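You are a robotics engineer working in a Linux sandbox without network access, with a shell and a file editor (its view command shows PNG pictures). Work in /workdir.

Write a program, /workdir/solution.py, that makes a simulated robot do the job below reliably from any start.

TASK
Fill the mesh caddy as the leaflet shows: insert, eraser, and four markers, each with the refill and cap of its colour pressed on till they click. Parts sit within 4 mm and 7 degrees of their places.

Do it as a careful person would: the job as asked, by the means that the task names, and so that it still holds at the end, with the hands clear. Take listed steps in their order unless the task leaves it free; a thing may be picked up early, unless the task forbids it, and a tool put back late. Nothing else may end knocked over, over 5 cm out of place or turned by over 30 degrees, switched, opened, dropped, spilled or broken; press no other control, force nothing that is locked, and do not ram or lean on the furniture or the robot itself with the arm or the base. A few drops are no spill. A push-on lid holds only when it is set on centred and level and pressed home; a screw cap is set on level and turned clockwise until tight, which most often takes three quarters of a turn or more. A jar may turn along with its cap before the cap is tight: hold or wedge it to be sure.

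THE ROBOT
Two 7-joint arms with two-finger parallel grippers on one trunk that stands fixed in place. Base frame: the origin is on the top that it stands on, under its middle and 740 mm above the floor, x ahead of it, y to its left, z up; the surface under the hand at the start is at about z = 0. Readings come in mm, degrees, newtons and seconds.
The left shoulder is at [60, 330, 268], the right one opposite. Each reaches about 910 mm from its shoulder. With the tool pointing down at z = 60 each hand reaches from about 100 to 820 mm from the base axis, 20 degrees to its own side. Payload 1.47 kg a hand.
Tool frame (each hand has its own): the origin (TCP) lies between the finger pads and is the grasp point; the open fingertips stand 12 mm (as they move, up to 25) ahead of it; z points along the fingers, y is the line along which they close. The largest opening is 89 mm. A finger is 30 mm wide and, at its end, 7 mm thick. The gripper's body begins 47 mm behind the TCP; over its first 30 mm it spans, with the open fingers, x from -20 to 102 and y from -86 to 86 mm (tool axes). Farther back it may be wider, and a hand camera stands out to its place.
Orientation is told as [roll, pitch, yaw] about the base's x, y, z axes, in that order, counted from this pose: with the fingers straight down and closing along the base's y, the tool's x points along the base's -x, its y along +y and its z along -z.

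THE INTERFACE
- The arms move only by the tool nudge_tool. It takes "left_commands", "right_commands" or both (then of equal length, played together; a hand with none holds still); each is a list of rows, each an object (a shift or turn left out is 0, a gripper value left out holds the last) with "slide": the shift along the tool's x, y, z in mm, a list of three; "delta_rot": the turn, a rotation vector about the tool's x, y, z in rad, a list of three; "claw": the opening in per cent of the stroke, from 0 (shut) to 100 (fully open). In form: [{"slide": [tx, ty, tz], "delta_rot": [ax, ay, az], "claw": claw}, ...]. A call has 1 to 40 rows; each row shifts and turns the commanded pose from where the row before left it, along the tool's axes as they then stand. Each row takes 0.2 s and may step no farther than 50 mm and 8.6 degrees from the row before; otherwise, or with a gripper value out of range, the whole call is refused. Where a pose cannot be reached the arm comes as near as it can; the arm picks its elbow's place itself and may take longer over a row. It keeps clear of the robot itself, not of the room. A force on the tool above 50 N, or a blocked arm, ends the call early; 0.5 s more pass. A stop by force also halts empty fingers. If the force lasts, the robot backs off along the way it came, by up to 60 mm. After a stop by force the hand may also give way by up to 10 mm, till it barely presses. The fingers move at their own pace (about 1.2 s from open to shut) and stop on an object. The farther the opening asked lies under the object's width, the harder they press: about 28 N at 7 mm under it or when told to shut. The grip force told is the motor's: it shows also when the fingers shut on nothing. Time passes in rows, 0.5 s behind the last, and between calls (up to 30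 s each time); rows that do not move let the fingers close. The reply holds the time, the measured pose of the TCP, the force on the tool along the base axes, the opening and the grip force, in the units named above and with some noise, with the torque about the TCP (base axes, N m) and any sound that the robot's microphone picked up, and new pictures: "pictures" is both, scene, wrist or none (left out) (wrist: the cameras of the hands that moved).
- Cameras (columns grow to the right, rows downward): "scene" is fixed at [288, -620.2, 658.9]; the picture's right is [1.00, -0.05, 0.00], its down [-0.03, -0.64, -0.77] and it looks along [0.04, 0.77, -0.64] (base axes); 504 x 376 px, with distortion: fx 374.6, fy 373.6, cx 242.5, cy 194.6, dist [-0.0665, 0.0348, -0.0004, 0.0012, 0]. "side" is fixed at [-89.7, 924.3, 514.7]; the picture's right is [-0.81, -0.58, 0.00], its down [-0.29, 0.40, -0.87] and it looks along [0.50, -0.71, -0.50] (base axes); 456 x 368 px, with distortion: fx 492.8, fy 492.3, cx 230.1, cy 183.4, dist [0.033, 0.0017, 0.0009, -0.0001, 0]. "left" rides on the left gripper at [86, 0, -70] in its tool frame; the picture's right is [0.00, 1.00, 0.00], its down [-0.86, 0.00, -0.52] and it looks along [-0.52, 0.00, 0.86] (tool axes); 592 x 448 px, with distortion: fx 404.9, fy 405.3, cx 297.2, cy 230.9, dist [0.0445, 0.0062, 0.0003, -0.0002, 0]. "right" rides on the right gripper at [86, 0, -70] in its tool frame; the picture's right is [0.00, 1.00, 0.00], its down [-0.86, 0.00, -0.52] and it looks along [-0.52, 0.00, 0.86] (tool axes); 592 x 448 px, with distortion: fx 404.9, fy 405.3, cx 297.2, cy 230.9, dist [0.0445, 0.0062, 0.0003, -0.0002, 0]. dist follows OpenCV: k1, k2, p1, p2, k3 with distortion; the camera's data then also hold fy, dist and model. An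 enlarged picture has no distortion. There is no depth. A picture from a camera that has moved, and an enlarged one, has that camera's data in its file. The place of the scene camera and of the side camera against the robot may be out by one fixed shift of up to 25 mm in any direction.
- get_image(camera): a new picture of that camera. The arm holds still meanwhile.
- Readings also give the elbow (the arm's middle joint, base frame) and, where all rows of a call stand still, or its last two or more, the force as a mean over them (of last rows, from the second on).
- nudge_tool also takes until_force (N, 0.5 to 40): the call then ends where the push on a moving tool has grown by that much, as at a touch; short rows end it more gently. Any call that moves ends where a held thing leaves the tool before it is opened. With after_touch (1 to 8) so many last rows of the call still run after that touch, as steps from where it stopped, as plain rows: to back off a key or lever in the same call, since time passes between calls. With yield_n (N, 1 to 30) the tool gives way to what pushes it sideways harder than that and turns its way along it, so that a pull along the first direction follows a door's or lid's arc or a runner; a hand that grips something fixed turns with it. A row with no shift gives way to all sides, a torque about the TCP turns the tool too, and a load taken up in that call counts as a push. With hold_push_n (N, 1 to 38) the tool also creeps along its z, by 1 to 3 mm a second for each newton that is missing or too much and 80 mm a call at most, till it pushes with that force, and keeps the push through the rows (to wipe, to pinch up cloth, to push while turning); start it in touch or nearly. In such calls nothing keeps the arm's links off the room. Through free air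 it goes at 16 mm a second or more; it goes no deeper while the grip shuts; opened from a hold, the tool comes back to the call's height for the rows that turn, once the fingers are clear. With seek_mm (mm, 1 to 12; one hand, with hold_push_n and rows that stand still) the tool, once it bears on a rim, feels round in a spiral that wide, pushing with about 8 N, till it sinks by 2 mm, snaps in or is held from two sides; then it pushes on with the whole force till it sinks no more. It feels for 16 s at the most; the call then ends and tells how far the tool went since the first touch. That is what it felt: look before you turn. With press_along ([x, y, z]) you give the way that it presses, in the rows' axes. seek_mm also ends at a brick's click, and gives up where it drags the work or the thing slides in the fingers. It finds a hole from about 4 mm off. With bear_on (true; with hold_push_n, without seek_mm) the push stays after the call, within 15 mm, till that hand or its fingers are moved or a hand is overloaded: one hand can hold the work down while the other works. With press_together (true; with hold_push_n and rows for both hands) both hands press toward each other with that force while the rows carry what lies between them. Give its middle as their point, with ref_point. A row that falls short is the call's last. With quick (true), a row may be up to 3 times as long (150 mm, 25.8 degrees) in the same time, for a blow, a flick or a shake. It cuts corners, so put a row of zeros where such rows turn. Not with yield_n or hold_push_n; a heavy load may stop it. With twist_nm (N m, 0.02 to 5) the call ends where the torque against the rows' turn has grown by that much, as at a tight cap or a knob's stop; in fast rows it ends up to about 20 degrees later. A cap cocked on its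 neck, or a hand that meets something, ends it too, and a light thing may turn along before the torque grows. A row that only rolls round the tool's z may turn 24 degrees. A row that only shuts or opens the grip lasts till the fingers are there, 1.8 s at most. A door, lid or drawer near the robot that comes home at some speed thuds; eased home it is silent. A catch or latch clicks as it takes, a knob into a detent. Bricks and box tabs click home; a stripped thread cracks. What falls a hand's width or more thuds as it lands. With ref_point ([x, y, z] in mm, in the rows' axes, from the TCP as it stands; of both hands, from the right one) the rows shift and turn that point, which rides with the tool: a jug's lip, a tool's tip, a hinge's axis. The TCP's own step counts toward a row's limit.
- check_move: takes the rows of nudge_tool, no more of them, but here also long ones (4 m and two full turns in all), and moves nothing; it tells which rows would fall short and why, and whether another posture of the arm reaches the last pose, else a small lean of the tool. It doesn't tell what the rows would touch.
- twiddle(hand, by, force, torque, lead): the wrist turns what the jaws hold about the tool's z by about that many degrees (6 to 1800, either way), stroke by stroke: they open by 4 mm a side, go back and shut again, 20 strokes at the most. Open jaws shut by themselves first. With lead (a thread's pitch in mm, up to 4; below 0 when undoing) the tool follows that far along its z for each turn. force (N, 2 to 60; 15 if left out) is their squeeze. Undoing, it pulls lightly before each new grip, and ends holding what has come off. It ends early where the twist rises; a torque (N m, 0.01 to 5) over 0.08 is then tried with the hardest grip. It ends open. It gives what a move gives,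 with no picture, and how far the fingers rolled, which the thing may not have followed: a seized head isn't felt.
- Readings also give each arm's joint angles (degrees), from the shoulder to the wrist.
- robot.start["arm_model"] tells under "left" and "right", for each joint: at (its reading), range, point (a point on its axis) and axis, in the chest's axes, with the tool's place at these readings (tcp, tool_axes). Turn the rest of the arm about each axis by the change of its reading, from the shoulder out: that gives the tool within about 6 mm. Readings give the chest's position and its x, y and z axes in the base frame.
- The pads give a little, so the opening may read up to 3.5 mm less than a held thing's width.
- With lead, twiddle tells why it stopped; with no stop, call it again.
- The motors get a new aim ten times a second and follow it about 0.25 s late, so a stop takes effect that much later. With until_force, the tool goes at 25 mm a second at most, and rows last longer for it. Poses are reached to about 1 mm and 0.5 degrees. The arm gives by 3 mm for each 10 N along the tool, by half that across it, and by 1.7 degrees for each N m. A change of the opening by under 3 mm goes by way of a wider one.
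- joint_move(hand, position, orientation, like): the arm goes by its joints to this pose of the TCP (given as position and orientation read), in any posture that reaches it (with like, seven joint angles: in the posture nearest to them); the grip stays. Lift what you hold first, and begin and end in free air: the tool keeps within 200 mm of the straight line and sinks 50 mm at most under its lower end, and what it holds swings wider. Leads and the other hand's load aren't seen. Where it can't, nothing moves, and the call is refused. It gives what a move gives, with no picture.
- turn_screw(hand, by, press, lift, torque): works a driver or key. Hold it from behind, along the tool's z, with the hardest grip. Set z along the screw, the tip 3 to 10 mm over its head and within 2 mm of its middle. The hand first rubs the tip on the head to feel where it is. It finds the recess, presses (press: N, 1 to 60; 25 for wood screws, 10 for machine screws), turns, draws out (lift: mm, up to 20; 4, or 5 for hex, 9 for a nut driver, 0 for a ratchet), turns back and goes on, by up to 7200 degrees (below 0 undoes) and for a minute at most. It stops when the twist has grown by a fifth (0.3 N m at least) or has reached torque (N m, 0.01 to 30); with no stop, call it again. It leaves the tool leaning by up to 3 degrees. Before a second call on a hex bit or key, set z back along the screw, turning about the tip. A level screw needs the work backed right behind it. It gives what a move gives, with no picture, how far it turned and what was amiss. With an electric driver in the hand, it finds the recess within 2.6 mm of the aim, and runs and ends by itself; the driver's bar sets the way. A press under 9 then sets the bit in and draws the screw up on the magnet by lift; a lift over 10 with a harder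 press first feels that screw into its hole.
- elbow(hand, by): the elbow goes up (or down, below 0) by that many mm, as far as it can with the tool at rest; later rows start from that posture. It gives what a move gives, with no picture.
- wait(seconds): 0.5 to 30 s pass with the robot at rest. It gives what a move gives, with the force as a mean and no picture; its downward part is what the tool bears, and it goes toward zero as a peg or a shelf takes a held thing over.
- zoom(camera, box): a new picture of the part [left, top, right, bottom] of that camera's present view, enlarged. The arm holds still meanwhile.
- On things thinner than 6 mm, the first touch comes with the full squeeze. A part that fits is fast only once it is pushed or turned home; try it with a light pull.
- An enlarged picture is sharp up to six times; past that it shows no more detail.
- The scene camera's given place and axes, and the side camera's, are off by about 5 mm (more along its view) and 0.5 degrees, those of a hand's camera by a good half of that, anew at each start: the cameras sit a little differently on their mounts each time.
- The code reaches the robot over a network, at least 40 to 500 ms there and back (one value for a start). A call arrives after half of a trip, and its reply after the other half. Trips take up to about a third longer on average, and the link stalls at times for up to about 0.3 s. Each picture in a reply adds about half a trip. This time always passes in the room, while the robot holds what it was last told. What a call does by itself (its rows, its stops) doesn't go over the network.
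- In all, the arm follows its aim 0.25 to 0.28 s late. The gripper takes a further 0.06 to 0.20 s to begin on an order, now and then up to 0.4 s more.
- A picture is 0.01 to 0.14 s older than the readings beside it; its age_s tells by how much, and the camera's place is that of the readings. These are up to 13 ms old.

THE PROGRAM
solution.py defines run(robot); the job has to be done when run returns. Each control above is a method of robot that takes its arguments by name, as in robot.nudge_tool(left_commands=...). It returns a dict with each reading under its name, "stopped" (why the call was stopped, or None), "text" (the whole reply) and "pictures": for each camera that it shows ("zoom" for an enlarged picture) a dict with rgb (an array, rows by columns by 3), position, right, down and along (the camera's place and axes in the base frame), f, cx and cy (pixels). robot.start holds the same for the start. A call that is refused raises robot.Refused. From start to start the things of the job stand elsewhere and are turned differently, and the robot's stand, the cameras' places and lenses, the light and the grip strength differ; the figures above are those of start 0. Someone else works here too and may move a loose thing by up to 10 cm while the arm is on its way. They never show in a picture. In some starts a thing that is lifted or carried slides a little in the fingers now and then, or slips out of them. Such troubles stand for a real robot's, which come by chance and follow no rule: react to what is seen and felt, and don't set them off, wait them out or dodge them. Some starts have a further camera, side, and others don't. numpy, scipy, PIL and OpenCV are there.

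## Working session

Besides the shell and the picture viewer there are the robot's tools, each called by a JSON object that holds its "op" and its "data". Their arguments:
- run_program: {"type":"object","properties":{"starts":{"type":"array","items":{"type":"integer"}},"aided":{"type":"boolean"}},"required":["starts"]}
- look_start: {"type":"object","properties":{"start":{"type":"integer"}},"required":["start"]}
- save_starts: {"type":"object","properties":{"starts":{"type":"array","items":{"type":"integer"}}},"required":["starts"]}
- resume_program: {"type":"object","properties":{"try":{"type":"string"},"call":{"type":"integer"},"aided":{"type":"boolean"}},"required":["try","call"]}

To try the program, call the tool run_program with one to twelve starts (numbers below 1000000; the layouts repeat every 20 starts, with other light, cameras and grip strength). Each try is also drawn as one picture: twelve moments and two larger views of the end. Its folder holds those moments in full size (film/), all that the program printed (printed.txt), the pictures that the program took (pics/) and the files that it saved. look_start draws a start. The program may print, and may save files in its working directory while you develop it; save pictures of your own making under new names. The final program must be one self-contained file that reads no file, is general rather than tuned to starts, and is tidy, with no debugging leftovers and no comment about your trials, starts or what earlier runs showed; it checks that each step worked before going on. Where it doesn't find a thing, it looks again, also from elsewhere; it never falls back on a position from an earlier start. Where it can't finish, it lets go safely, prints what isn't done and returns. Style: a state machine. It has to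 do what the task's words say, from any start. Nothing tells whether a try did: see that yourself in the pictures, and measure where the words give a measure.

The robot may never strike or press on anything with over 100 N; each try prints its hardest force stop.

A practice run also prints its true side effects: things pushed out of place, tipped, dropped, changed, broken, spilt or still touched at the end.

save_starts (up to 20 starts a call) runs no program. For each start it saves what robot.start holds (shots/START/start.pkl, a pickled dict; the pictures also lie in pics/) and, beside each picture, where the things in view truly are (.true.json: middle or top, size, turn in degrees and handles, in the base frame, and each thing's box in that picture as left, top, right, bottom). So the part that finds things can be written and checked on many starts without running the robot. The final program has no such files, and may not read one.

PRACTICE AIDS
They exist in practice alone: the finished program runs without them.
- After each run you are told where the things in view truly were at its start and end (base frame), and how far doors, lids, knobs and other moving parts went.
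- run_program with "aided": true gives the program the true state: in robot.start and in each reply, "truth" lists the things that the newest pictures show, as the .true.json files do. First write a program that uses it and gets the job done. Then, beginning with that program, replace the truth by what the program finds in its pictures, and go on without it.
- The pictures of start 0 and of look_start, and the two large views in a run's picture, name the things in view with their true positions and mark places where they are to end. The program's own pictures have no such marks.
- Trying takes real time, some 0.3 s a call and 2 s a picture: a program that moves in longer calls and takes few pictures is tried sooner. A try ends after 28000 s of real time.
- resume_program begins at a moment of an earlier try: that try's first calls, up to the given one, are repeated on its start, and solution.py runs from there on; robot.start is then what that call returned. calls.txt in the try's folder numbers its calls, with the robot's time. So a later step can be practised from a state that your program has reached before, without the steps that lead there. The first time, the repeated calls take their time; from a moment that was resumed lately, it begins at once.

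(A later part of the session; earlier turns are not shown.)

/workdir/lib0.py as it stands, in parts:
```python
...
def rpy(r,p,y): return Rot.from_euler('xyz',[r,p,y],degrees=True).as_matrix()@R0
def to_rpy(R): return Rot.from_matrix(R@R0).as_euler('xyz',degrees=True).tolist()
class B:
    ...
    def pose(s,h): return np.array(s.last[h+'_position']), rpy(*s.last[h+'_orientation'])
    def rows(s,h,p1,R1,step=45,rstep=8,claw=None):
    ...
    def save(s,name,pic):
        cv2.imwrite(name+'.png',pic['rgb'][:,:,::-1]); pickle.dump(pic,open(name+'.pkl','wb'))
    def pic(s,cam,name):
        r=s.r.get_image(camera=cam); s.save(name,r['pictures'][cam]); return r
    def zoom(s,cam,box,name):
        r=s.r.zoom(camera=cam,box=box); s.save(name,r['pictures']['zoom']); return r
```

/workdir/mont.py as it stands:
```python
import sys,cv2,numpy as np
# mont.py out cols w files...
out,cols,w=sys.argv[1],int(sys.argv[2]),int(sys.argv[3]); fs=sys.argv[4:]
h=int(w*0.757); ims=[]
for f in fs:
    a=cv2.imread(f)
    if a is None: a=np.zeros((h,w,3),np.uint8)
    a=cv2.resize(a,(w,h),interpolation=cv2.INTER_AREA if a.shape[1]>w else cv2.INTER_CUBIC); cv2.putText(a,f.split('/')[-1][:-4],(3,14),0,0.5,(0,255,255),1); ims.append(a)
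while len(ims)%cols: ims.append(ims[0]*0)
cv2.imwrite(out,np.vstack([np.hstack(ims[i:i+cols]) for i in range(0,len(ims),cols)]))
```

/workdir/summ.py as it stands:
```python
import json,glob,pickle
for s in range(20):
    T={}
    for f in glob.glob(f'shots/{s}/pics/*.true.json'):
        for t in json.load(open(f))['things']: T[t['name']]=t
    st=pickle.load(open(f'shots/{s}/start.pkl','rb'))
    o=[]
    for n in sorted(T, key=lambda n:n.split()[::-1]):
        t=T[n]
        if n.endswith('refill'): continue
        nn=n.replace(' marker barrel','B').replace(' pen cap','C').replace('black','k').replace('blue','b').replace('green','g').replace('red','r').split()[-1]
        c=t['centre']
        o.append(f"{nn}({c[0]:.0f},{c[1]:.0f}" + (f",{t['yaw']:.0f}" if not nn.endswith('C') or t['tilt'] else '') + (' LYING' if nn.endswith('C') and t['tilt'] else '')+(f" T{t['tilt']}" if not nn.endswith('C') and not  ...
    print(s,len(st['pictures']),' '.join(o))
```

View /workdir/v/a.png

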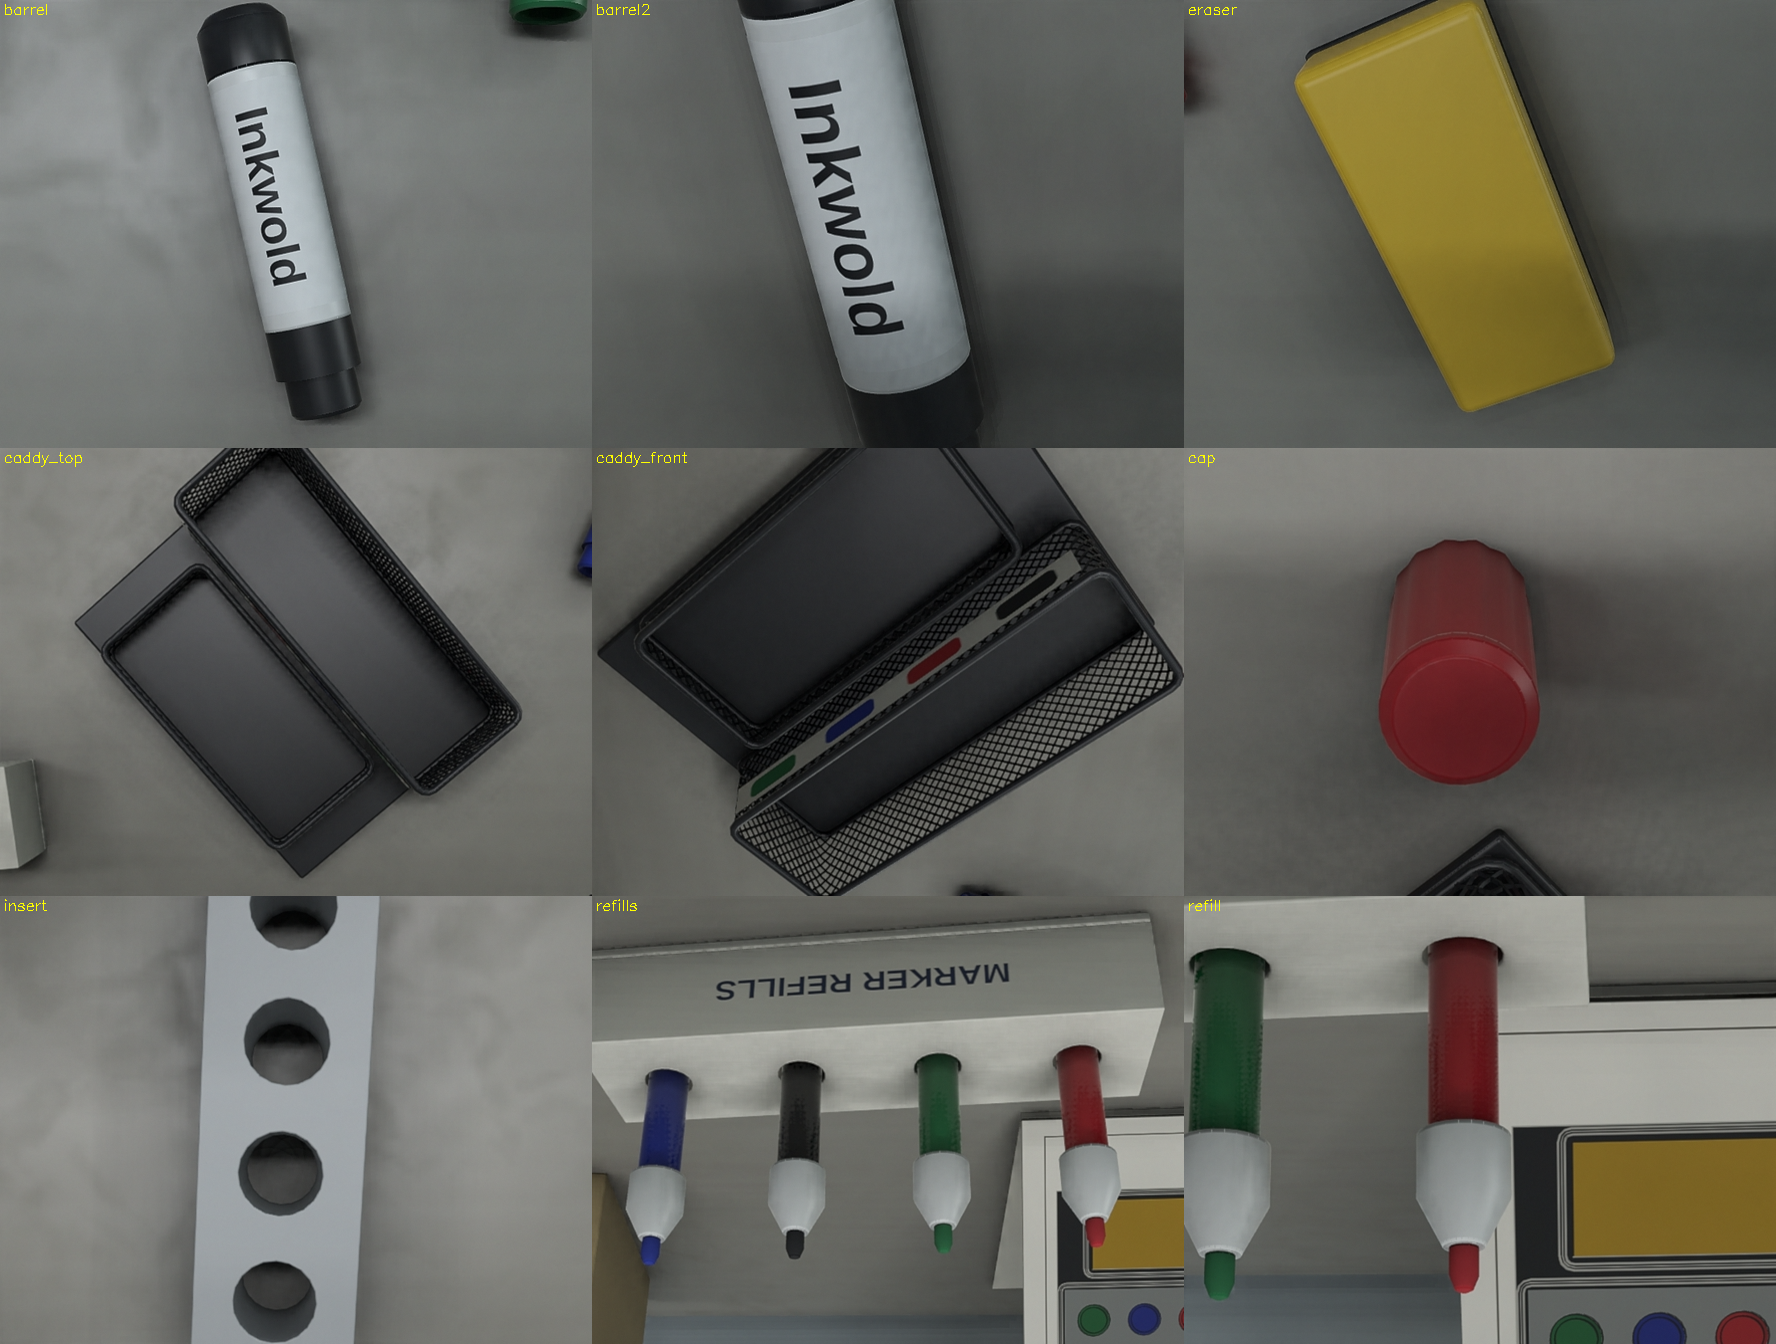

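```bash
cd /workdir; cat > kin0.py <<'E'
class Arm:
    def __init__(s,model,chest):
        s.at=np.array(model['at']); s.rng=np.array(model['range']); s.pt=np.array(model['point'])+chest
        s.ax=np.array(model['axis']); s.ax/=np.linalg.norm(s.ax,axis=1)[:,None]
        s.tcp=np.array(model['tcp'])+chest
        s.R=Rot.from_matrix(np.array(model['tool_axes']).T).as_matrix()
    def fk(s,q):
        R=np.eye(3); t=np.zeros(3); P=[];A=[]
        for i in range(7):
            P.append(R@s.pt[i]+t); A.append(R@s.ax[i])
            Ri=cv2.Rodrigues(s.ax[i]*np.radians(q[i]-s.at[i]))[0]
            t=t+R@(s.pt[i]-Ri@s.pt[i]); R=R@Ri
        return R@s.tcp+t,R@s.R,np.array(P),np.array(A)
    def ik(s,p,R,q0,pref=None,w=np.array([1,1,3,.3,1,.5,.2])):
        q=np.array(q0,float)
        for it in range(200):
            p1,R1,P,A=s.fk(q)
            e=np.r_[(p-p1)/300,Rot.from_matrix(R@R1.T).as_rotvec()]
            J=np.vstack([np.cross(A,p1-P).T/300,A.T])
            Ji=J.T@np.linalg.inv(J@J.T+1e-4*np.eye(6))
            dq=Ji@e
            if pref is not None and it<150: dq+=0.1*(np.eye(7)-Ji@J)@(w*np.radians(pref-q))
            m=np.abs(dq).max()
            if m>0.2: dq*=0.2/m
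            q=np.clip(q+np.degrees(dq),s.rng[:,0]+3,s.rng[:,1]-3)
        return q,np.linalg.norm(e)
E
cat lib0.py kin0.py > solution.py; cat >> solution.py <<'E'
def proj(pic,P):
    d=np.array(P,float)-pic['position']
    z=d@pic['along']
    return pic['cx']+pic['f']*(d@pic['right'])/z, pic['cy']+pic['f']*(d@pic['down'])/z
def run(robot):
    b=B(robot); st=robot.start
    arms={h:Arm(st['arm_model'][h],np.array(st['chest position'])) for h in('left','right')}
    def jm(h,p,R):
        q0=np.array(b.last[h+'_joint angles'])
        q,e=arms[h].ik(np.array(p,float),R,q0,pref=np.array([0,0,0,90,0,80,q0[6]]))
        t=b.last['clock']
        try:
            b.last=robot.joint_move(hand=h,position=list(map(float,p)),orientation=to_rpy(R),like=q.tolist())
        except robot.Refused as ex: print('refused',ex); return
        q1=np.array(b.last[h+'_joint angles']); f=arms[h].fk(q1)
        print('jm',h,p,'like',q.round(1),round(e,5),'got',q1,b.last[h+'_position'],b.last[h+'_orientation'],'fk',f[0].round(1),np.round(to_rpy(f[1]),1),'dt',round(b.last['clock']-t,1),b.last['text'][:100].split('clock')[0])
    for i in range(4):
        r=robot.get_image(camera='right'); p=r['pictures']['right']; print(p['position'],p['right'],p['along'],list(r.keys()))
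        b.last=robot.wait(seconds=0.5); print(b.last['right_position'],b.last['right_orientation'],b.last['right_width'],b.last['right_ft_force'],b.last['right_joint angles'])
    print(b.last['text'])
    jm('left',[300,330,250],rpy(0,0,0))
    jm('left',[300,150,250],rpy(0,0,0))
    jm('right',[300,-200,250],rpy(0,0,0))
    jm('right',[300,-200,220],rpy(0,0,90))
    jm('right',[300,-200,220],rpy(0,0,-90))
    jm('right',[300,-200,220],rpy(0,-45,60))
    jm('right',[300,-120,250],rpy(0,-59,90))
    # the right camera now looks along +y at the left hand
    for yaw in (0,-90):
        jm('left',[300,120,220],rpy(0,0,yaw))
        for claw in (100,56,24,0):
            b.last=robot.nudge_tool(left_commands=[{'claw':claw}]); print(claw,b.last['left_width'],b.last['left_position'],b.last['clock'])
            if yaw==0 and claw in(56,24): continue
            r=b.zoom('right',[150,110,450,338],f'grip{yaw}_{claw}')
            pickle.dump({k:v for k,v in b.last.items() if k!='pictures'},open(f'grip{yaw}_{claw}.rd','wb'))
        b.pic('right',f'gripfull{yaw}')
    print(robot.check_move(right_commands=b.rows('right',[66,-442,30],rpy(0,0,-90))[:40])['text'])
    print(robot.check_move(right_commands=[{'slide':[0,0,900]}]))
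E
```

```text
(no output)
```

{"op": "run_program", "data": {"starts": [0]}}

```text
start 0: the program ran to its end; ended at 46 s after 35 calls; force stops 0; side effects: none; picture: runs/004_start0/film.png
truly, at the start (base frame, mm): mesh caddy middle [378.0, 79.0, 22.0], turned 40.0 degrees; pen insert middle [274.0, -200.0, 26.0], turned 177.0 degrees; board eraser middle [378.0, 556.0, 16.0], turned 22.0 degrees; black marker barrel middle [359.0, 315.0, 10.0], turned 102.0 degrees; red marker barrel middle [304.0, 459.0, 10.0], turned 106.0 degrees; blue marker barrel middle [294.0, 234.0, 10.0], turned 67.0 degrees; green marker barrel middle [266.0, 378.0, 10.0], turned 87.0 degrees; black refill middle [451.0, -144.0, 51.0], turned -85.0 degrees; black pen cap middle [222.0, 140.0, 23.0], turned 90.0 degrees; red refill middle [444.0, -60.0, 51.0], turned -85.0 degrees; red pen cap middle [237.0, 68.0, 23.0], turned -52.0 degrees; blue refill middle [455.0, -186.0, 51.0], turned -85.0 degrees; blue pen cap middle [388.0, -273.0, 23.0], turned -37.0 degrees; green refill middle [448.0, -102.0, 51.0], turned -85.0 degrees; green pen cap middle [126.0, 34.0, 23.0], turned -62.0 degrees; leaflet middle [614.0, 150.0, 133.0], turned -87.0 degrees
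truly, at the end (base frame, mm): mesh caddy middle [378.0, 79.0, 22.0], turned 40.0 degrees; pen insert middle [274.0, -200.0, 26.0], turned 177.0 degrees; board eraser middle [378.0, 556.0, 16.0], turned 22.0 degrees; black marker barrel middle [359.0, 315.0, 10.0], turned 102.0 degrees; red marker barrel middle [304.0, 459.0, 10.0], turned 106.0 degrees; blue marker barrel middle [294.0, 234.0, 10.0], turned 67.0 degrees; green marker barrel middle [266.0, 378.0, 10.0], turned 87.0 degrees; black refill middle [451.0, -144.0, 51.0], turned -85.0 degrees; black pen cap middle [222.0, 140.0, 23.0], turned 90.0 degrees; red refill middle [444.0, -60.0, 51.0], turned -85.0 degrees; red pen cap middle [237.0, 68.0, 23.0], turned -52.0 degrees; blue refill middle [455.0, -186.0, 51.0], turned -85.0 degrees; blue pen cap middle [388.0, -273.0, 23.0], turned -37.0 degrees; green refill middle [448.0, -102.0, 51.0], turned -85.0 degrees; green pen cap middle [126.0, 34.0, 23.0], turned -62.0 degrees; refill rack middle [449.0, -123.0, 18.0], turned -85.0 degrees
 -0.1] dt 1.8 
jm right [300, -200, 250] like [  20.9  -41.4    6.   148.1    4.2   73.2 -155.8] 0.0 got [  23.1  -41.3    4.2  148.2    3.    73.  -154.6] [300.2, -200.2, 249.9] [0.1, 0.0, 0.0] fk [ 300.2 -200.   249.8] [ 0.1  0.  -0. ] dt 1.9 
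jm right [300, -200, 220] like [ 130.3 -105.3  -45.3  143.6  -60.4  127.9 -172. ] 0.00211 got [ 125.3 -100.5  -47.5  144.3  -59.2  122.5 -175.3] [300.3, -200.1, 219.6] [-0.1, 0.1, 90.0] fk [ 300.5 -200.1  219.3] [-0.1  0.1 89.9] dt 3.0 
jm right [300, -200, 220] like [ 17.9 -40.8   9.  152.5   6.4  68.  -67.6] 0.0 got [ 18.8 -40.6   8.2 152.5   5.9  68.  -67.3] [300.1, -200.1, 220.0] [-0.1, 0.1, -90.0] fk [ 300.1 -199.9  219.8] [ -0.1   0.1 -89.9] dt 3.2 
jm right [300, -200, 220] like [  56.4 -113.   -66.1  177.6  -63.6   75.3 -172. ] 0.27509 got [  26.1  -34.6  -36.6  157.6 -143.7  -38.6  -94.6] [299.7, -200.1, 219.8] [0.1, -45.3, 59.7] fk [ 299.4 -200.1  219.5] [  0.3 -45.3  59.6] dt 3.9 
jm right [300, -120, 250] like [  -4.7   -4.3   -1.8  149.9 -113.6  -68.2 -142.7] 0.0 got [  -4.5   -4.3   -1.9  149.8 -113.7  -68.1 -142.7] [300.0, -119.6, 249.9] [0.0, -58.9, 90.1] fk [ 300.1 -119.7  249.7] [ -0.1 -58.9  90.1] dt 2.1 
jm left [300, 120, 220] like [  30.3  -29.9    9.8  145.7    5.4   64.  -143.6] 0.0 got [  30.3  -29.9    9.8  145.6    5.2   64.  -143.4] [300.1, 119.7, 220.3] [0.2, -0.1, 0.0] fk [300.4 119.9 220.3] [ 0.1 -0.1  0.1] dt 1.2 
100 88.8 [300.3, 119.9, 220.1] 27.2
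56 50.0 [300.3, 119.9, 220.1] 29.2
24 20.8 [300.3, 119.9, 220.0] 30.6
0 0.3 [300.3, 119.9, 220.0] 32.0
jm left [300, 120, 220] like [ 132.3  -84.9  -55.1  138.9  -59.2  108.  -172. ] 0.0044 got [ 134.5  -88.1  -54.6  138.5  -60.5  110.9 -170.6] [299.6, 120.0, 219.7] [-0.3, 0.0, -89.9] fk [299.9 120.  219.5] [ -0.3  -0.1 -89.9] dt 4.0 
100 88.7 [299.7, 120.3, 219.9] 38.3
56 50.0 [299.7, 120.3, 219.9] 40.4
24 20.9 [299.7, 120.3, 219.9] 42.4
0 0.1 [299.7, 120.3, 219.8] 44.2
right hand would fall short: row 7, 8, 9, 10, 11, 12, 13 (row 7: the arm would meet the robot's body; short by 16.0 mm and 6.0 degrees; no clear posture reaches the last pose from here)
{'stopped': None, 'text': 'right hand would fall short: row 1 (row 1: joint 7 at its end (1 is at the shoulder); short by 253.0 mm and 0.0 degrees; no clear posture reaches the last pose from here)', 'right hand would fall short': 'row 1 (row 1: joint 7 at its end (1 is at the shoulder); short by 253.0 mm and 0.0 degrees; no clear posture reaches the last pose from here)', 'pictures': {}}
```

```bash
cd /workdir; head -30 runs/004_start0/printed.txt | cut -c1-330; cd runs/004_start0; python3 ../../mont.py ../../v/a.png 3 592 grip0_100.png grip0_0.png gripfull-90.png grip-90_100.png grip-90_56.png grip-90_24.png
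```

```text
[300.3 -58.6 408.8] [-1.6e-03  1.0e+00 -3.0e-04] [ 5.177e-01  5.000e-04 -8.555e-01] ['stopped', 'text', 'taken', 'pictures']
[387.3, -58.9, 338.8] [0.0, 0.0, 0.0] 88.7 [0.4, 0.3, -0.4] [35.5, -10.5, 3.8, 110.0, 0.7, 80.5, -141.0]
[300.2 -58.6 408.8] [-1.5e-03  1.0e+00 -7.0e-04] [ 5.176e-01  1.000e-04 -8.556e-01] ['stopped', 'text', 'taken', 'pictures']
[387.3, -58.9, 338.8] [0.0, 0.0, 0.0] 88.7 [0.5, 1.0, 0.1] [35.5, -10.5, 3.8, 110.0, 0.7, 80.5, -141.0]
[300.2 -58.6 408.8] [-1.5e-03  1.0e+00 -7.0e-04] [ 5.177e-01  1.000e-04 -8.556e-01] ['stopped', 'text', 'taken', 'pictures']
[387.3, -58.9, 338.8] [0.0, 0.0, 0.0] 88.7 [0.1, -0.4, -0.3] [35.5, -10.5, 3.8, 110.0, 0.7, 80.5, -141.0]
[300.2 -58.6 408.8] [-1.5e-03  1.0e+00 -7.0e-04] [ 5.177e-01  1.000e-04 -8.556e-01] ['stopped', 'text', 'taken', 'pictures']
[387.3, -58.9, 338.8] [0.0, 0.0, 0.0] 88.7 [0.1, -0.4, 0.5] [35.5, -10.5, 3.8, 110.0, 0.7, 80.5, -141.0]
clock: 6.8
left_position: [383.4, 259.3, 288.9]
left_orientation: [0.1, -0.1, 0.1]
left_ft_force: [0.0, -0.5, -0.4]
left_mean force: [-0.21, -0.07, -0.22]
left_wrist_torque: [0.0, 0.0, 0.01]
left_width: 88.8
left_grasp_force: 0.1
left_joint angles: [79.3, -49.6, -46.8, 131.6, -33.9, 87.6, -133.6]
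left_elbow: [63.2, 534.3, 484.5]
right_position: [387.3, -58.9, 338.8]
right_orientation: [0.0, 0.0, 0.0]
right_ft_force: [0.1, -0.4, 0.5]
right_mean force: [-0.02, 0.11, 0.1]
right_wrist_torque: [-0.02, -0.01, 0.02]
right_width: 88.7
right_grasp_force: 0.1
right_joint angles: [35.5, -10.5, 3.8, 110.0, 0.7, 80.5, -141.0]
right_elbow: [59.7, -328.5, 564.6]
chest position: [0.1, 0.1, 267.8]
chest axes: [[1.0, 0.0, 0.0], [0.0, 1.0, 0.0], [0.0, 0.0, 1.0]]
jm left [300, 330, 250] like [  12.5  -49.9   -9.4  152.2   -7.3   77.4 -172. ] 0.0 got [  14.4  -50.   -10.7  152.1   -8.6   77.7 -170.8] [300.0, 330.0, 249.9] [0.2, 0.1, -0.1] fk [299.8 330.3 249.6] [ 0.2  0.1 -0.1] dt 2.3 
```

View /workdir/v/a.png

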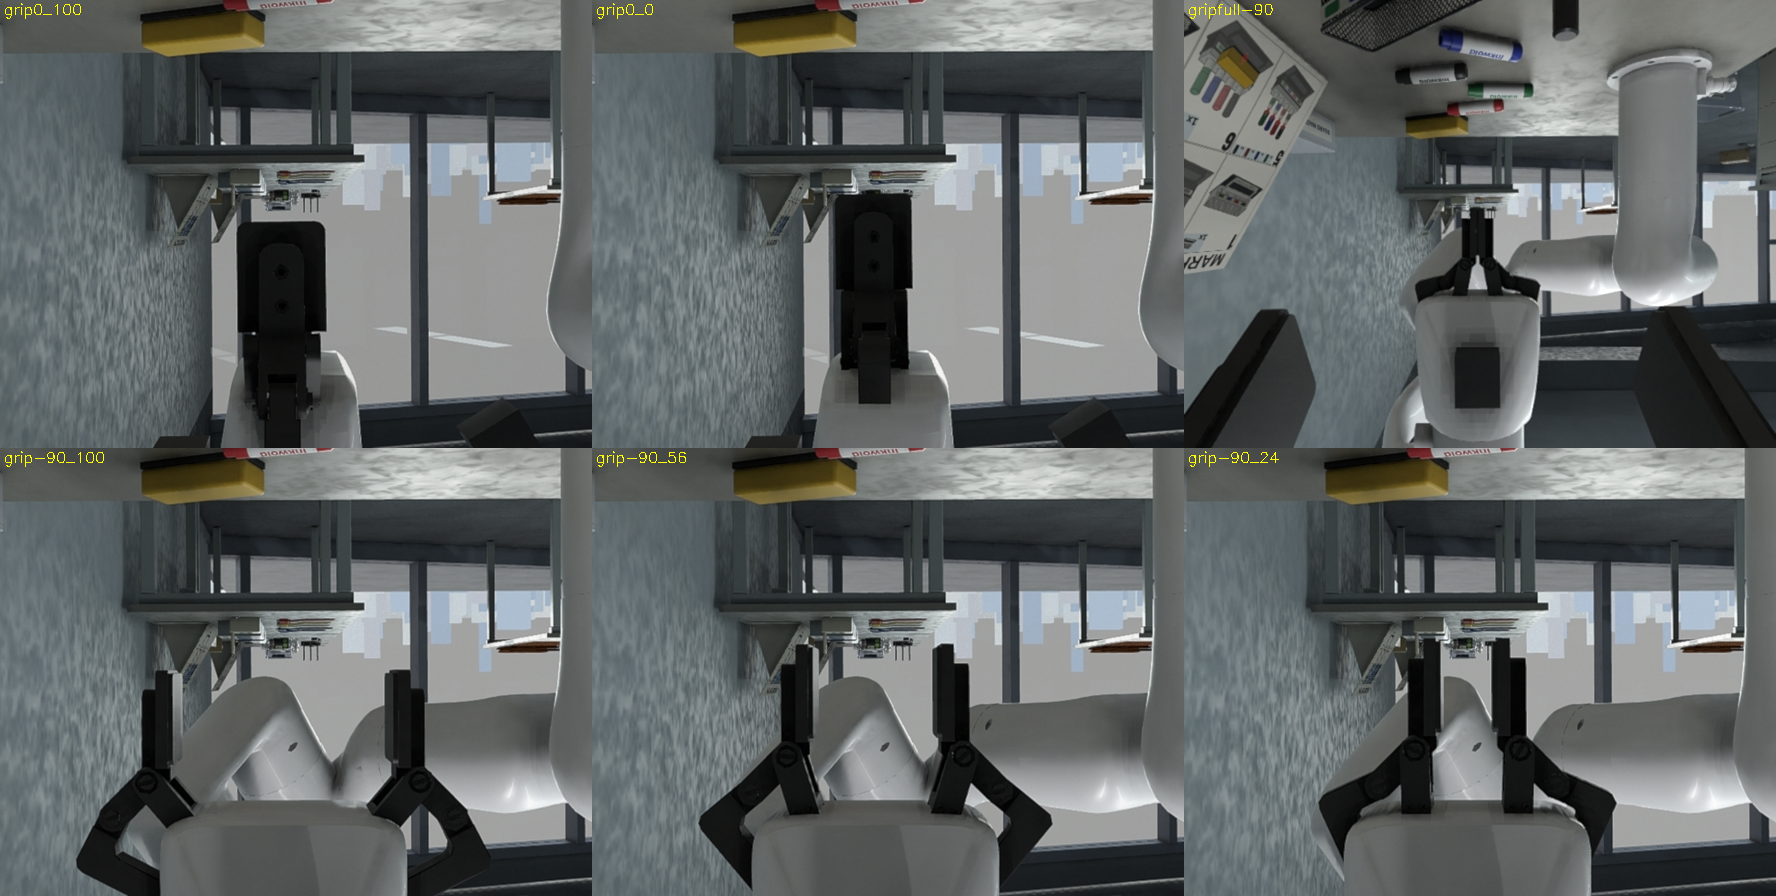

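```bash
cd /workdir; cat > rect.py <<'E'
import numpy as np,cv2,pickle
def project(pic,P):
    d=np.asarray(P,float)-pic['position']; z=d@pic['along']; x=d@pic['right']/z; y=d@pic['down']/z
    if 'dist' in pic:
        k1,k2,p1,p2,k3=pic['dist']; r=x*x+y*y; g=1+k1*r+k2*r*r+k3*r**3
        x,y=x*g+2*p1*x*y+p2*(r+2*x*x), y*g+p1*(r+2*y*y)+2*p2*x*y
    return np.stack([pic['cx']+pic['f']*x,pic['cy']+pic.get('fy',pic['f'])*y],-1)
def rect(pic,O,ex,ey,xr,yr,s=4,gamma=0.6,grid=10):
    X,Y=np.meshgrid(np.arange(xr[0],xr[1],1/s),np.arange(yr[0],yr[1],1/s))
    uv=project(pic,np.array(O)+X[...,None]*np.array(ex)+Y[...,None]*np.array(ey)).astype(np.float32)
    im=cv2.remap(pic['rgb'][:,:,::-1],uv[...,0],uv[...,1],cv2.INTER_CUBIC)
    im=(255*(im/255.)**gamma).astype(np.uint8); g=im.copy()
    if grid:
      for x in range(int(np.ceil(xr[0]/grid))*grid,xr[1],grid):
        u=int((x-xr[0])*s); cv2.line(g,(u,0),(u,im.shape[0]),(0,255,255) if x else (0,0,255),1)
        if x%(2*grid)==0: cv2.putText(im,str(x),(u-8,12),0,0.4,(0,255,0)); cv2.putText(g,str(x),(u-8,12),0,0.4,(0,255,0))
      for y in range(int(np.ceil(yr[0]/grid))*grid,yr[1],grid):
        v=int((y-yr[0])*s); cv2.line(g,(0,v),(im.shape[1],v),(0,255,255) if y else (0,0,255),1)
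        if y%(2*grid)==0: cv2.putText(im,str(y),(0,v),0,0.4,(0,255,0)); cv2.putText(g,str(y),(0,v),0,0.4,(0,255,0))
    return cv2.addWeighted(im,.75,g,.25,0)
E
python3 -c "
from rect import *
L=lambda n:pickle.load(open('runs/004_start0/'+n+'.pkl','rb'))
a=[rect(L('grip-90_%d'%c),[299.7,112,219.9],[1,0,0],[0,0,1],(-90,90),(-35,80),s=4,gamma=.5) for c in (100,56,24)]
a.append(rect(L('grip0_0'),[300.3,113,220],[1,0,0],[0,0,1],(-130,50),(-35,80),s=4,gamma=.5))
cv2.imwrite('v/a.png',np.vstack([np.hstack(a[:2]),np.hstack(a[2:])]))
"
```

```text
(no output)
```

View /workdir/v/a.png

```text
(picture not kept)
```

```bash
cd /workdir
cat lib0.py kin0.py > explore_base.py; cat >> explore_base.py <<'E'
def proj(pic,P):
    d=np.array(P,float)-pic['position']
    z=d@pic['along']
    return pic['cx']+pic['f']*(d@pic['right'])/z, pic['cy']+pic['f']*(d@pic['down'])/z
class C(B):
    def __init__(s,robot):
        B.__init__(s,robot); st=robot.start
        s.arms={h:Arm(st['arm_model'][h],np.array(st['chest position'])) for h in('left','right')}
    def jm(s,h,p,R):
        q0=np.array(s.last[h+'_joint angles']); best=None
        for q7 in (-150,-50,50,150):
          for q5,q6 in ((0,80),(120,-40),(-120,-40)):
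            q,e=s.arms[h].ik(np.array(p,float),R,[q0[0]*.5,-10,0,120,q5,q6,q7],pref=np.array([0,0,0,90,0,80,q7]),w=np.array([0,0,3,0,0,0,0]))
            c=e*1e4+abs(q[2])+0.1*np.abs(q-q0).sum()+0.2*abs(q[4])
            if best is None or c<best[0]: best=(c,q,e)
        c,q,e=best
        try: s.last=s.r.joint_move(hand=h,position=list(map(float,p)),orientation=to_rpy(R),like=q.tolist())
        except s.r.Refused as ex: print('refused',h,np.round(p),ex); return False
        if s.last['stopped']: print('STOP',s.last['stopped'])
        return True
    def view(s,h,P,dist,yaw,pitch,roll=0):
        R=rpy(roll,pitch,yaw)
        cam=np.array([86,0,-70.]); al=np.array([-.52,0,.854]); dn=np.array([-.854,0,-.52])
        d=al-0.15*dn; d/=np.linalg.norm(d)
        return s.jm(h,np.array(P)-R@(cam+d*dist),R)
    def snap(s,h,name,P=None,size=None):
        rd={k:v for k,v in s.last.items() if k not in('pictures','text')}
        pic=s.r.get_image(camera=h)['pictures'][h]; pic['rd']=rd; s.save(name+'_full',pic)
        if P is not None:
            u,v=proj(pic,P); k=size/np.linalg.norm(pic['position']-P)*pic['f']/2
            z=s.r.zoom(camera=h,box=[int(max(0,u-k*1.32)),int(max(0,v-k)),int(min(592,u+k*1.32)),int(min(448,v+k))])['pictures']['zoom']; z['rd']=rd; s.save(name,z)
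E
cp explore_base.py solution.py; cat >> solution.py <<'E'
def run(robot):
    b=C(robot)
    b.jm('left',[250,450,300],rpy(0,0,0))
    I=np.array([274,-200,52.]); i=0
    for yaw,pitch,dist in ((0,25,260),(0,-10,260),(-90,25,260),(-90,-10,260),(-180,25,260),(90,25,260),(90,0,340),(-45,45,260)):
        if b.view('right',I,dist,yaw,pitch): b.snap('right',f'ins{i}',I,165)
        i+=1
    K=np.array([378,79,25.]); i=0
    for yaw,pitch,dist in ((40,25,300),(-50,25,300),(130,25,300),(-50,-15,300),(130,-10,300),(40,-10,300)):
        if b.view('right',K,dist,yaw,pitch): b.snap('right',f'cad{i}',K,175)
        i+=1
    b.view('right',[444,-60,70],230,0,-45); b.snap('right','refill',np.array([444,-60,68]),80)
    b.view('right',[237,68,23],250,60,-30); b.snap('right','cap',np.array([237,68,23]),65)
    b.jm('right',[300,-300,300],rpy(0,0,0))
    b.view('left',[359,315,10],240,102,25); b.snap('left','barrel',np.array([359,315,10]),90)
    b.view('left',[266,378,10],260,177,-20); b.snap('left','barrelend',np.array([313,375,10]),45)
    b.view('left',[378,556,16],260,112,-15); b.snap('left','eraser',np.array([378,556,16]),110)
E
```

```text
(no output)
```

{"op": "run_program", "data": {"starts": [0]}}

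```text
start 0: the program ran to its end; ended at 103 s after 59 calls; force stops 0; side effects: none; picture: runs/005_start0/film.png
truly, at the start (base frame, mm): mesh caddy middle [378.0, 79.0, 22.0], turned 40.0 degrees; pen insert middle [274.0, -200.0, 26.0], turned 177.0 degrees; board eraser middle [378.0, 556.0, 16.0], turned 22.0 degrees; black marker barrel middle [359.0, 315.0, 10.0], turned 102.0 degrees; red marker barrel middle [304.0, 459.0, 10.0], turned 106.0 degrees; blue marker barrel middle [294.0, 234.0, 10.0], turned 67.0 degrees; green marker barrel middle [266.0, 378.0, 10.0], turned 87.0 degrees; black refill middle [451.0, -144.0, 51.0], turned -85.0 degrees; black pen cap middle [222.0, 140.0, 23.0], turned 90.0 degrees; red refill middle [444.0, -60.0, 51.0], turned -85.0 degrees; red pen cap middle [237.0, 68.0, 23.0], turned -52.0 degrees; blue refill middle [455.0, -186.0, 51.0], turned -85.0 degrees; blue pen cap middle [388.0, -273.0, 23.0], turned -37.0 degrees; green refill middle [448.0, -102.0, 51.0], turned -85.0 degrees; green pen cap middle [126.0, 34.0, 23.0], turned -62.0 degrees; leaflet middle [614.0, 150.0, 133.0], turned -87.0 degrees
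truly, at the end (base frame, mm): mesh caddy middle [378.0, 79.0, 22.0], turned 40.0 degrees; pen insert middle [274.0, -200.0, 26.0], turned 177.0 degrees; board eraser middle [378.0, 556.0, 16.0], turned 22.0 degrees; black marker barrel middle [359.0, 315.0, 10.0], turned 102.0 degrees; red marker barrel middle [304.0, 459.0, 10.0], turned 106.0 degrees; blue marker barrel middle [294.0, 234.0, 10.0], turned 67.0 degrees; green marker barrel middle [266.0, 378.0, 10.0], turned 87.0 degrees; black refill middle [451.0, -144.0, 51.0], turned -85.0 degrees; black pen cap middle [222.0, 140.0, 23.0], turned 90.0 degrees; red refill middle [444.0, -60.0, 51.0], turned -85.0 degrees; red pen cap middle [237.0, 68.0, 23.0], turned -52.0 degrees; blue refill middle [455.0, -186.0, 51.0], turned -85.0 degrees; blue pen cap middle [388.0, -273.0, 23.0], turned -37.0 degrees; green refill middle [448.0, -102.0, 51.0], turned -85.0 degrees; green pen cap middle [126.0, 34.0, 23.0], turned -62.0 degrees; board magnet box middle [635.0, 520.0, 30.0], turned -83.0 degrees
```

```bash
cd /workdir; cat > cal1.py <<'E'
from rect import *
from scipy.spatial.transform import Rotation as Rot
from scipy.optimize import least_squares
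from scipy.ndimage import map_coordinates, gaussian_filter1d
import sys
D=sys.argv[1] if len(sys.argv)>1 else 'runs/005_start0/'
L=lambda n:pickle.load(open(D+n+'.pkl','rb'))
def corr(pic,c):
    A=np.array([pic['right'],pic['down'],pic['along']]).T; A=Rot.from_matrix(A).as_matrix()
    p=dict(pic); p['position']=pic['position']+A@c[:3]; A2=A@Rot.from_rotvec(np.radians(c[3:6])).as_matrix()
    p['right'],p['down'],p['along']=A2.T; return p
def holes(x):
    a=np.linspace(0,2*np.pi,48,endpoint=False); e=np.array([np.cos(x[3]),np.sin(x[3]),0])
    n=np.stack([np.cos(a),np.sin(a),0*a],1)
    P=np.concatenate([x[:3]+e*x[4]*(k-1.5)+n*x[5] for k in range(4)]); N=np.tile(n,(4,1))
    return P,N
def search(pic,P,N,r):
    uv=project(pic,P); T=np.cross(N,[0,0,1]); t=project(pic,P+T*.1)-uv; n=np.stack([t[:,1],-t[:,0]],1); n/=np.linalg.norm(n,axis=1)[:,None]
    n*=np.sign(((project(pic,P+N*.1)-uv)*n).sum(1))[:,None]
    s=np.arange(-r,r+.01,.25); g=pic['rgb'].astype(float).mean(2)
    S=uv[:,None]+n[:,None]*s[None,:,None]
    v=map_coordinates(g,[S[...,1],S[...,0]],order=1,mode='nearest'); d=gaussian_filter1d(v,3,axis=1,order=1)
    k=d[:,2:-2].argmax(1)+2; i=np.arange(len(k)); a,b,c=d[i,k-1],d[i,k],d[i,k+1]
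    off=s[k]+.25*np.clip(.5*(a-c)/(a-2*b+c-1e-9),-1,1)
    h,w=g.shape; ok=(b>1)&(uv[:,0]>r)&(uv[:,0]<w-r)&(uv[:,1]>r)&(uv[:,1]<h-r)
    return uv+n*off[:,None],n,ok
def run(names,r0):
    pics=[L(n) for n in names]
    x=np.r_[274,-200,52,np.radians(177),36,11.5,np.zeros(6)]
    for r in (r0,r0/2,r0/3,4,3):
        obs=[search(corr(p,x[6:]),*holes(x),r) for p in pics]
        def res(x):
            P,_=holes(x); return np.concatenate([(((project(corr(p,x[6:]),P)-o[0])*o[1]).sum(1))[o[2]] for p,o in zip(pics,obs)])
        s=least_squares(res,x,loss='soft_l1',f_scale=r/6); x=s.x
    print(x[:3].round(2),np.degrees(x[3]).round(2),x[4:6].round(3),x[6:].round(3),'rms',np.median(np.abs(res(x))).round(3))
    for p,o in zip(pics,obs):
        P,_=holes(x); e=(((project(corr(p,x[6:]),P)-o[0])*o[1]).sum(1))[o[2]]; sh=np.linalg.lstsq(o[1][o[2]][abs(e)<1.5],e[abs(e)<1.5],rcond=None)[0]
        print('  ',o[2].sum(),sh.round(2),end='')
    print(); return x
if __name__=='__main__':
    x=run([f'ins{i}' for i in range(8)],20)
    np.save('cal_right0.npy',x[6:])
    run([f'ins{i}_full' for i in range(8)],9)
    for i in (0,3,5):
        p=L(f'ins{i}'); rd=p['rd']; R=Rot.from_euler('xyz',rd['right_orientation'],degrees=True).as_matrix()@np.diag([-1,1,-1])
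        print(R.T@(p['position']-rd['right_position']),R.T@p['along'],R.T@p['right'], R.T@(corr(p,x[6:])['position']-rd['right_position']))
E
python3 cal1.py
```

```text
[ 273.7  -200.56   51.92] 176.81 [36.051 11.629] [ 2.439 -0.486  4.72  -0.399  0.103  0.44 ] rms 0.254
   192 [0.3  0.51]   192 [-0.64 -0.03]   192 [-0.21  0.48]   192 [-0.29 -0.25]   192 [ 0.23 -0.13]   192 [0.07 0.04]   192 [-0.02  0.02]   192 [ 0.68 -0.81]
[ 273.69 -200.56   51.88] 176.65 [36.067 11.577] [ 1.955 -0.52   4.704 -0.411  0.199  0.612] rms 0.154
   192 [0.01 0.14]   192 [-0.29  0.01]   192 [-0.11  0.3 ]   192 [-0.09 -0.19]   192 [ 0.14 -0.02]   192 [0.01 0.06]   192 [-0.    0.03]   192 [ 0.4  -0.39]
[ 86.99564167   0.96279347 -69.66671629] [-5.17972908e-01 -1.44193161e-04  8.55456075e-01] [8.26990971e-04 1.00001238e+00 7.76841600e-04] [ 84.96864643   3.400089   -65.37589679]
[ 85.52742455  -0.42370951 -70.15625503] [-5.15610971e-01 -6.40456198e-04  8.56851794e-01] [5.05385848e-04 1.00000261e+00 9.61193480e-04] [ 83.51145173   2.01169869 -65.8591756 ]
[ 86.34002903   0.82214261 -69.98187958] [-5.16588822e-01 -1.94381642e-04  8.56217876e-01] [0.00436628 0.99999664 0.00279679] [ 84.32832423   3.25754609 -65.68279771]
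```

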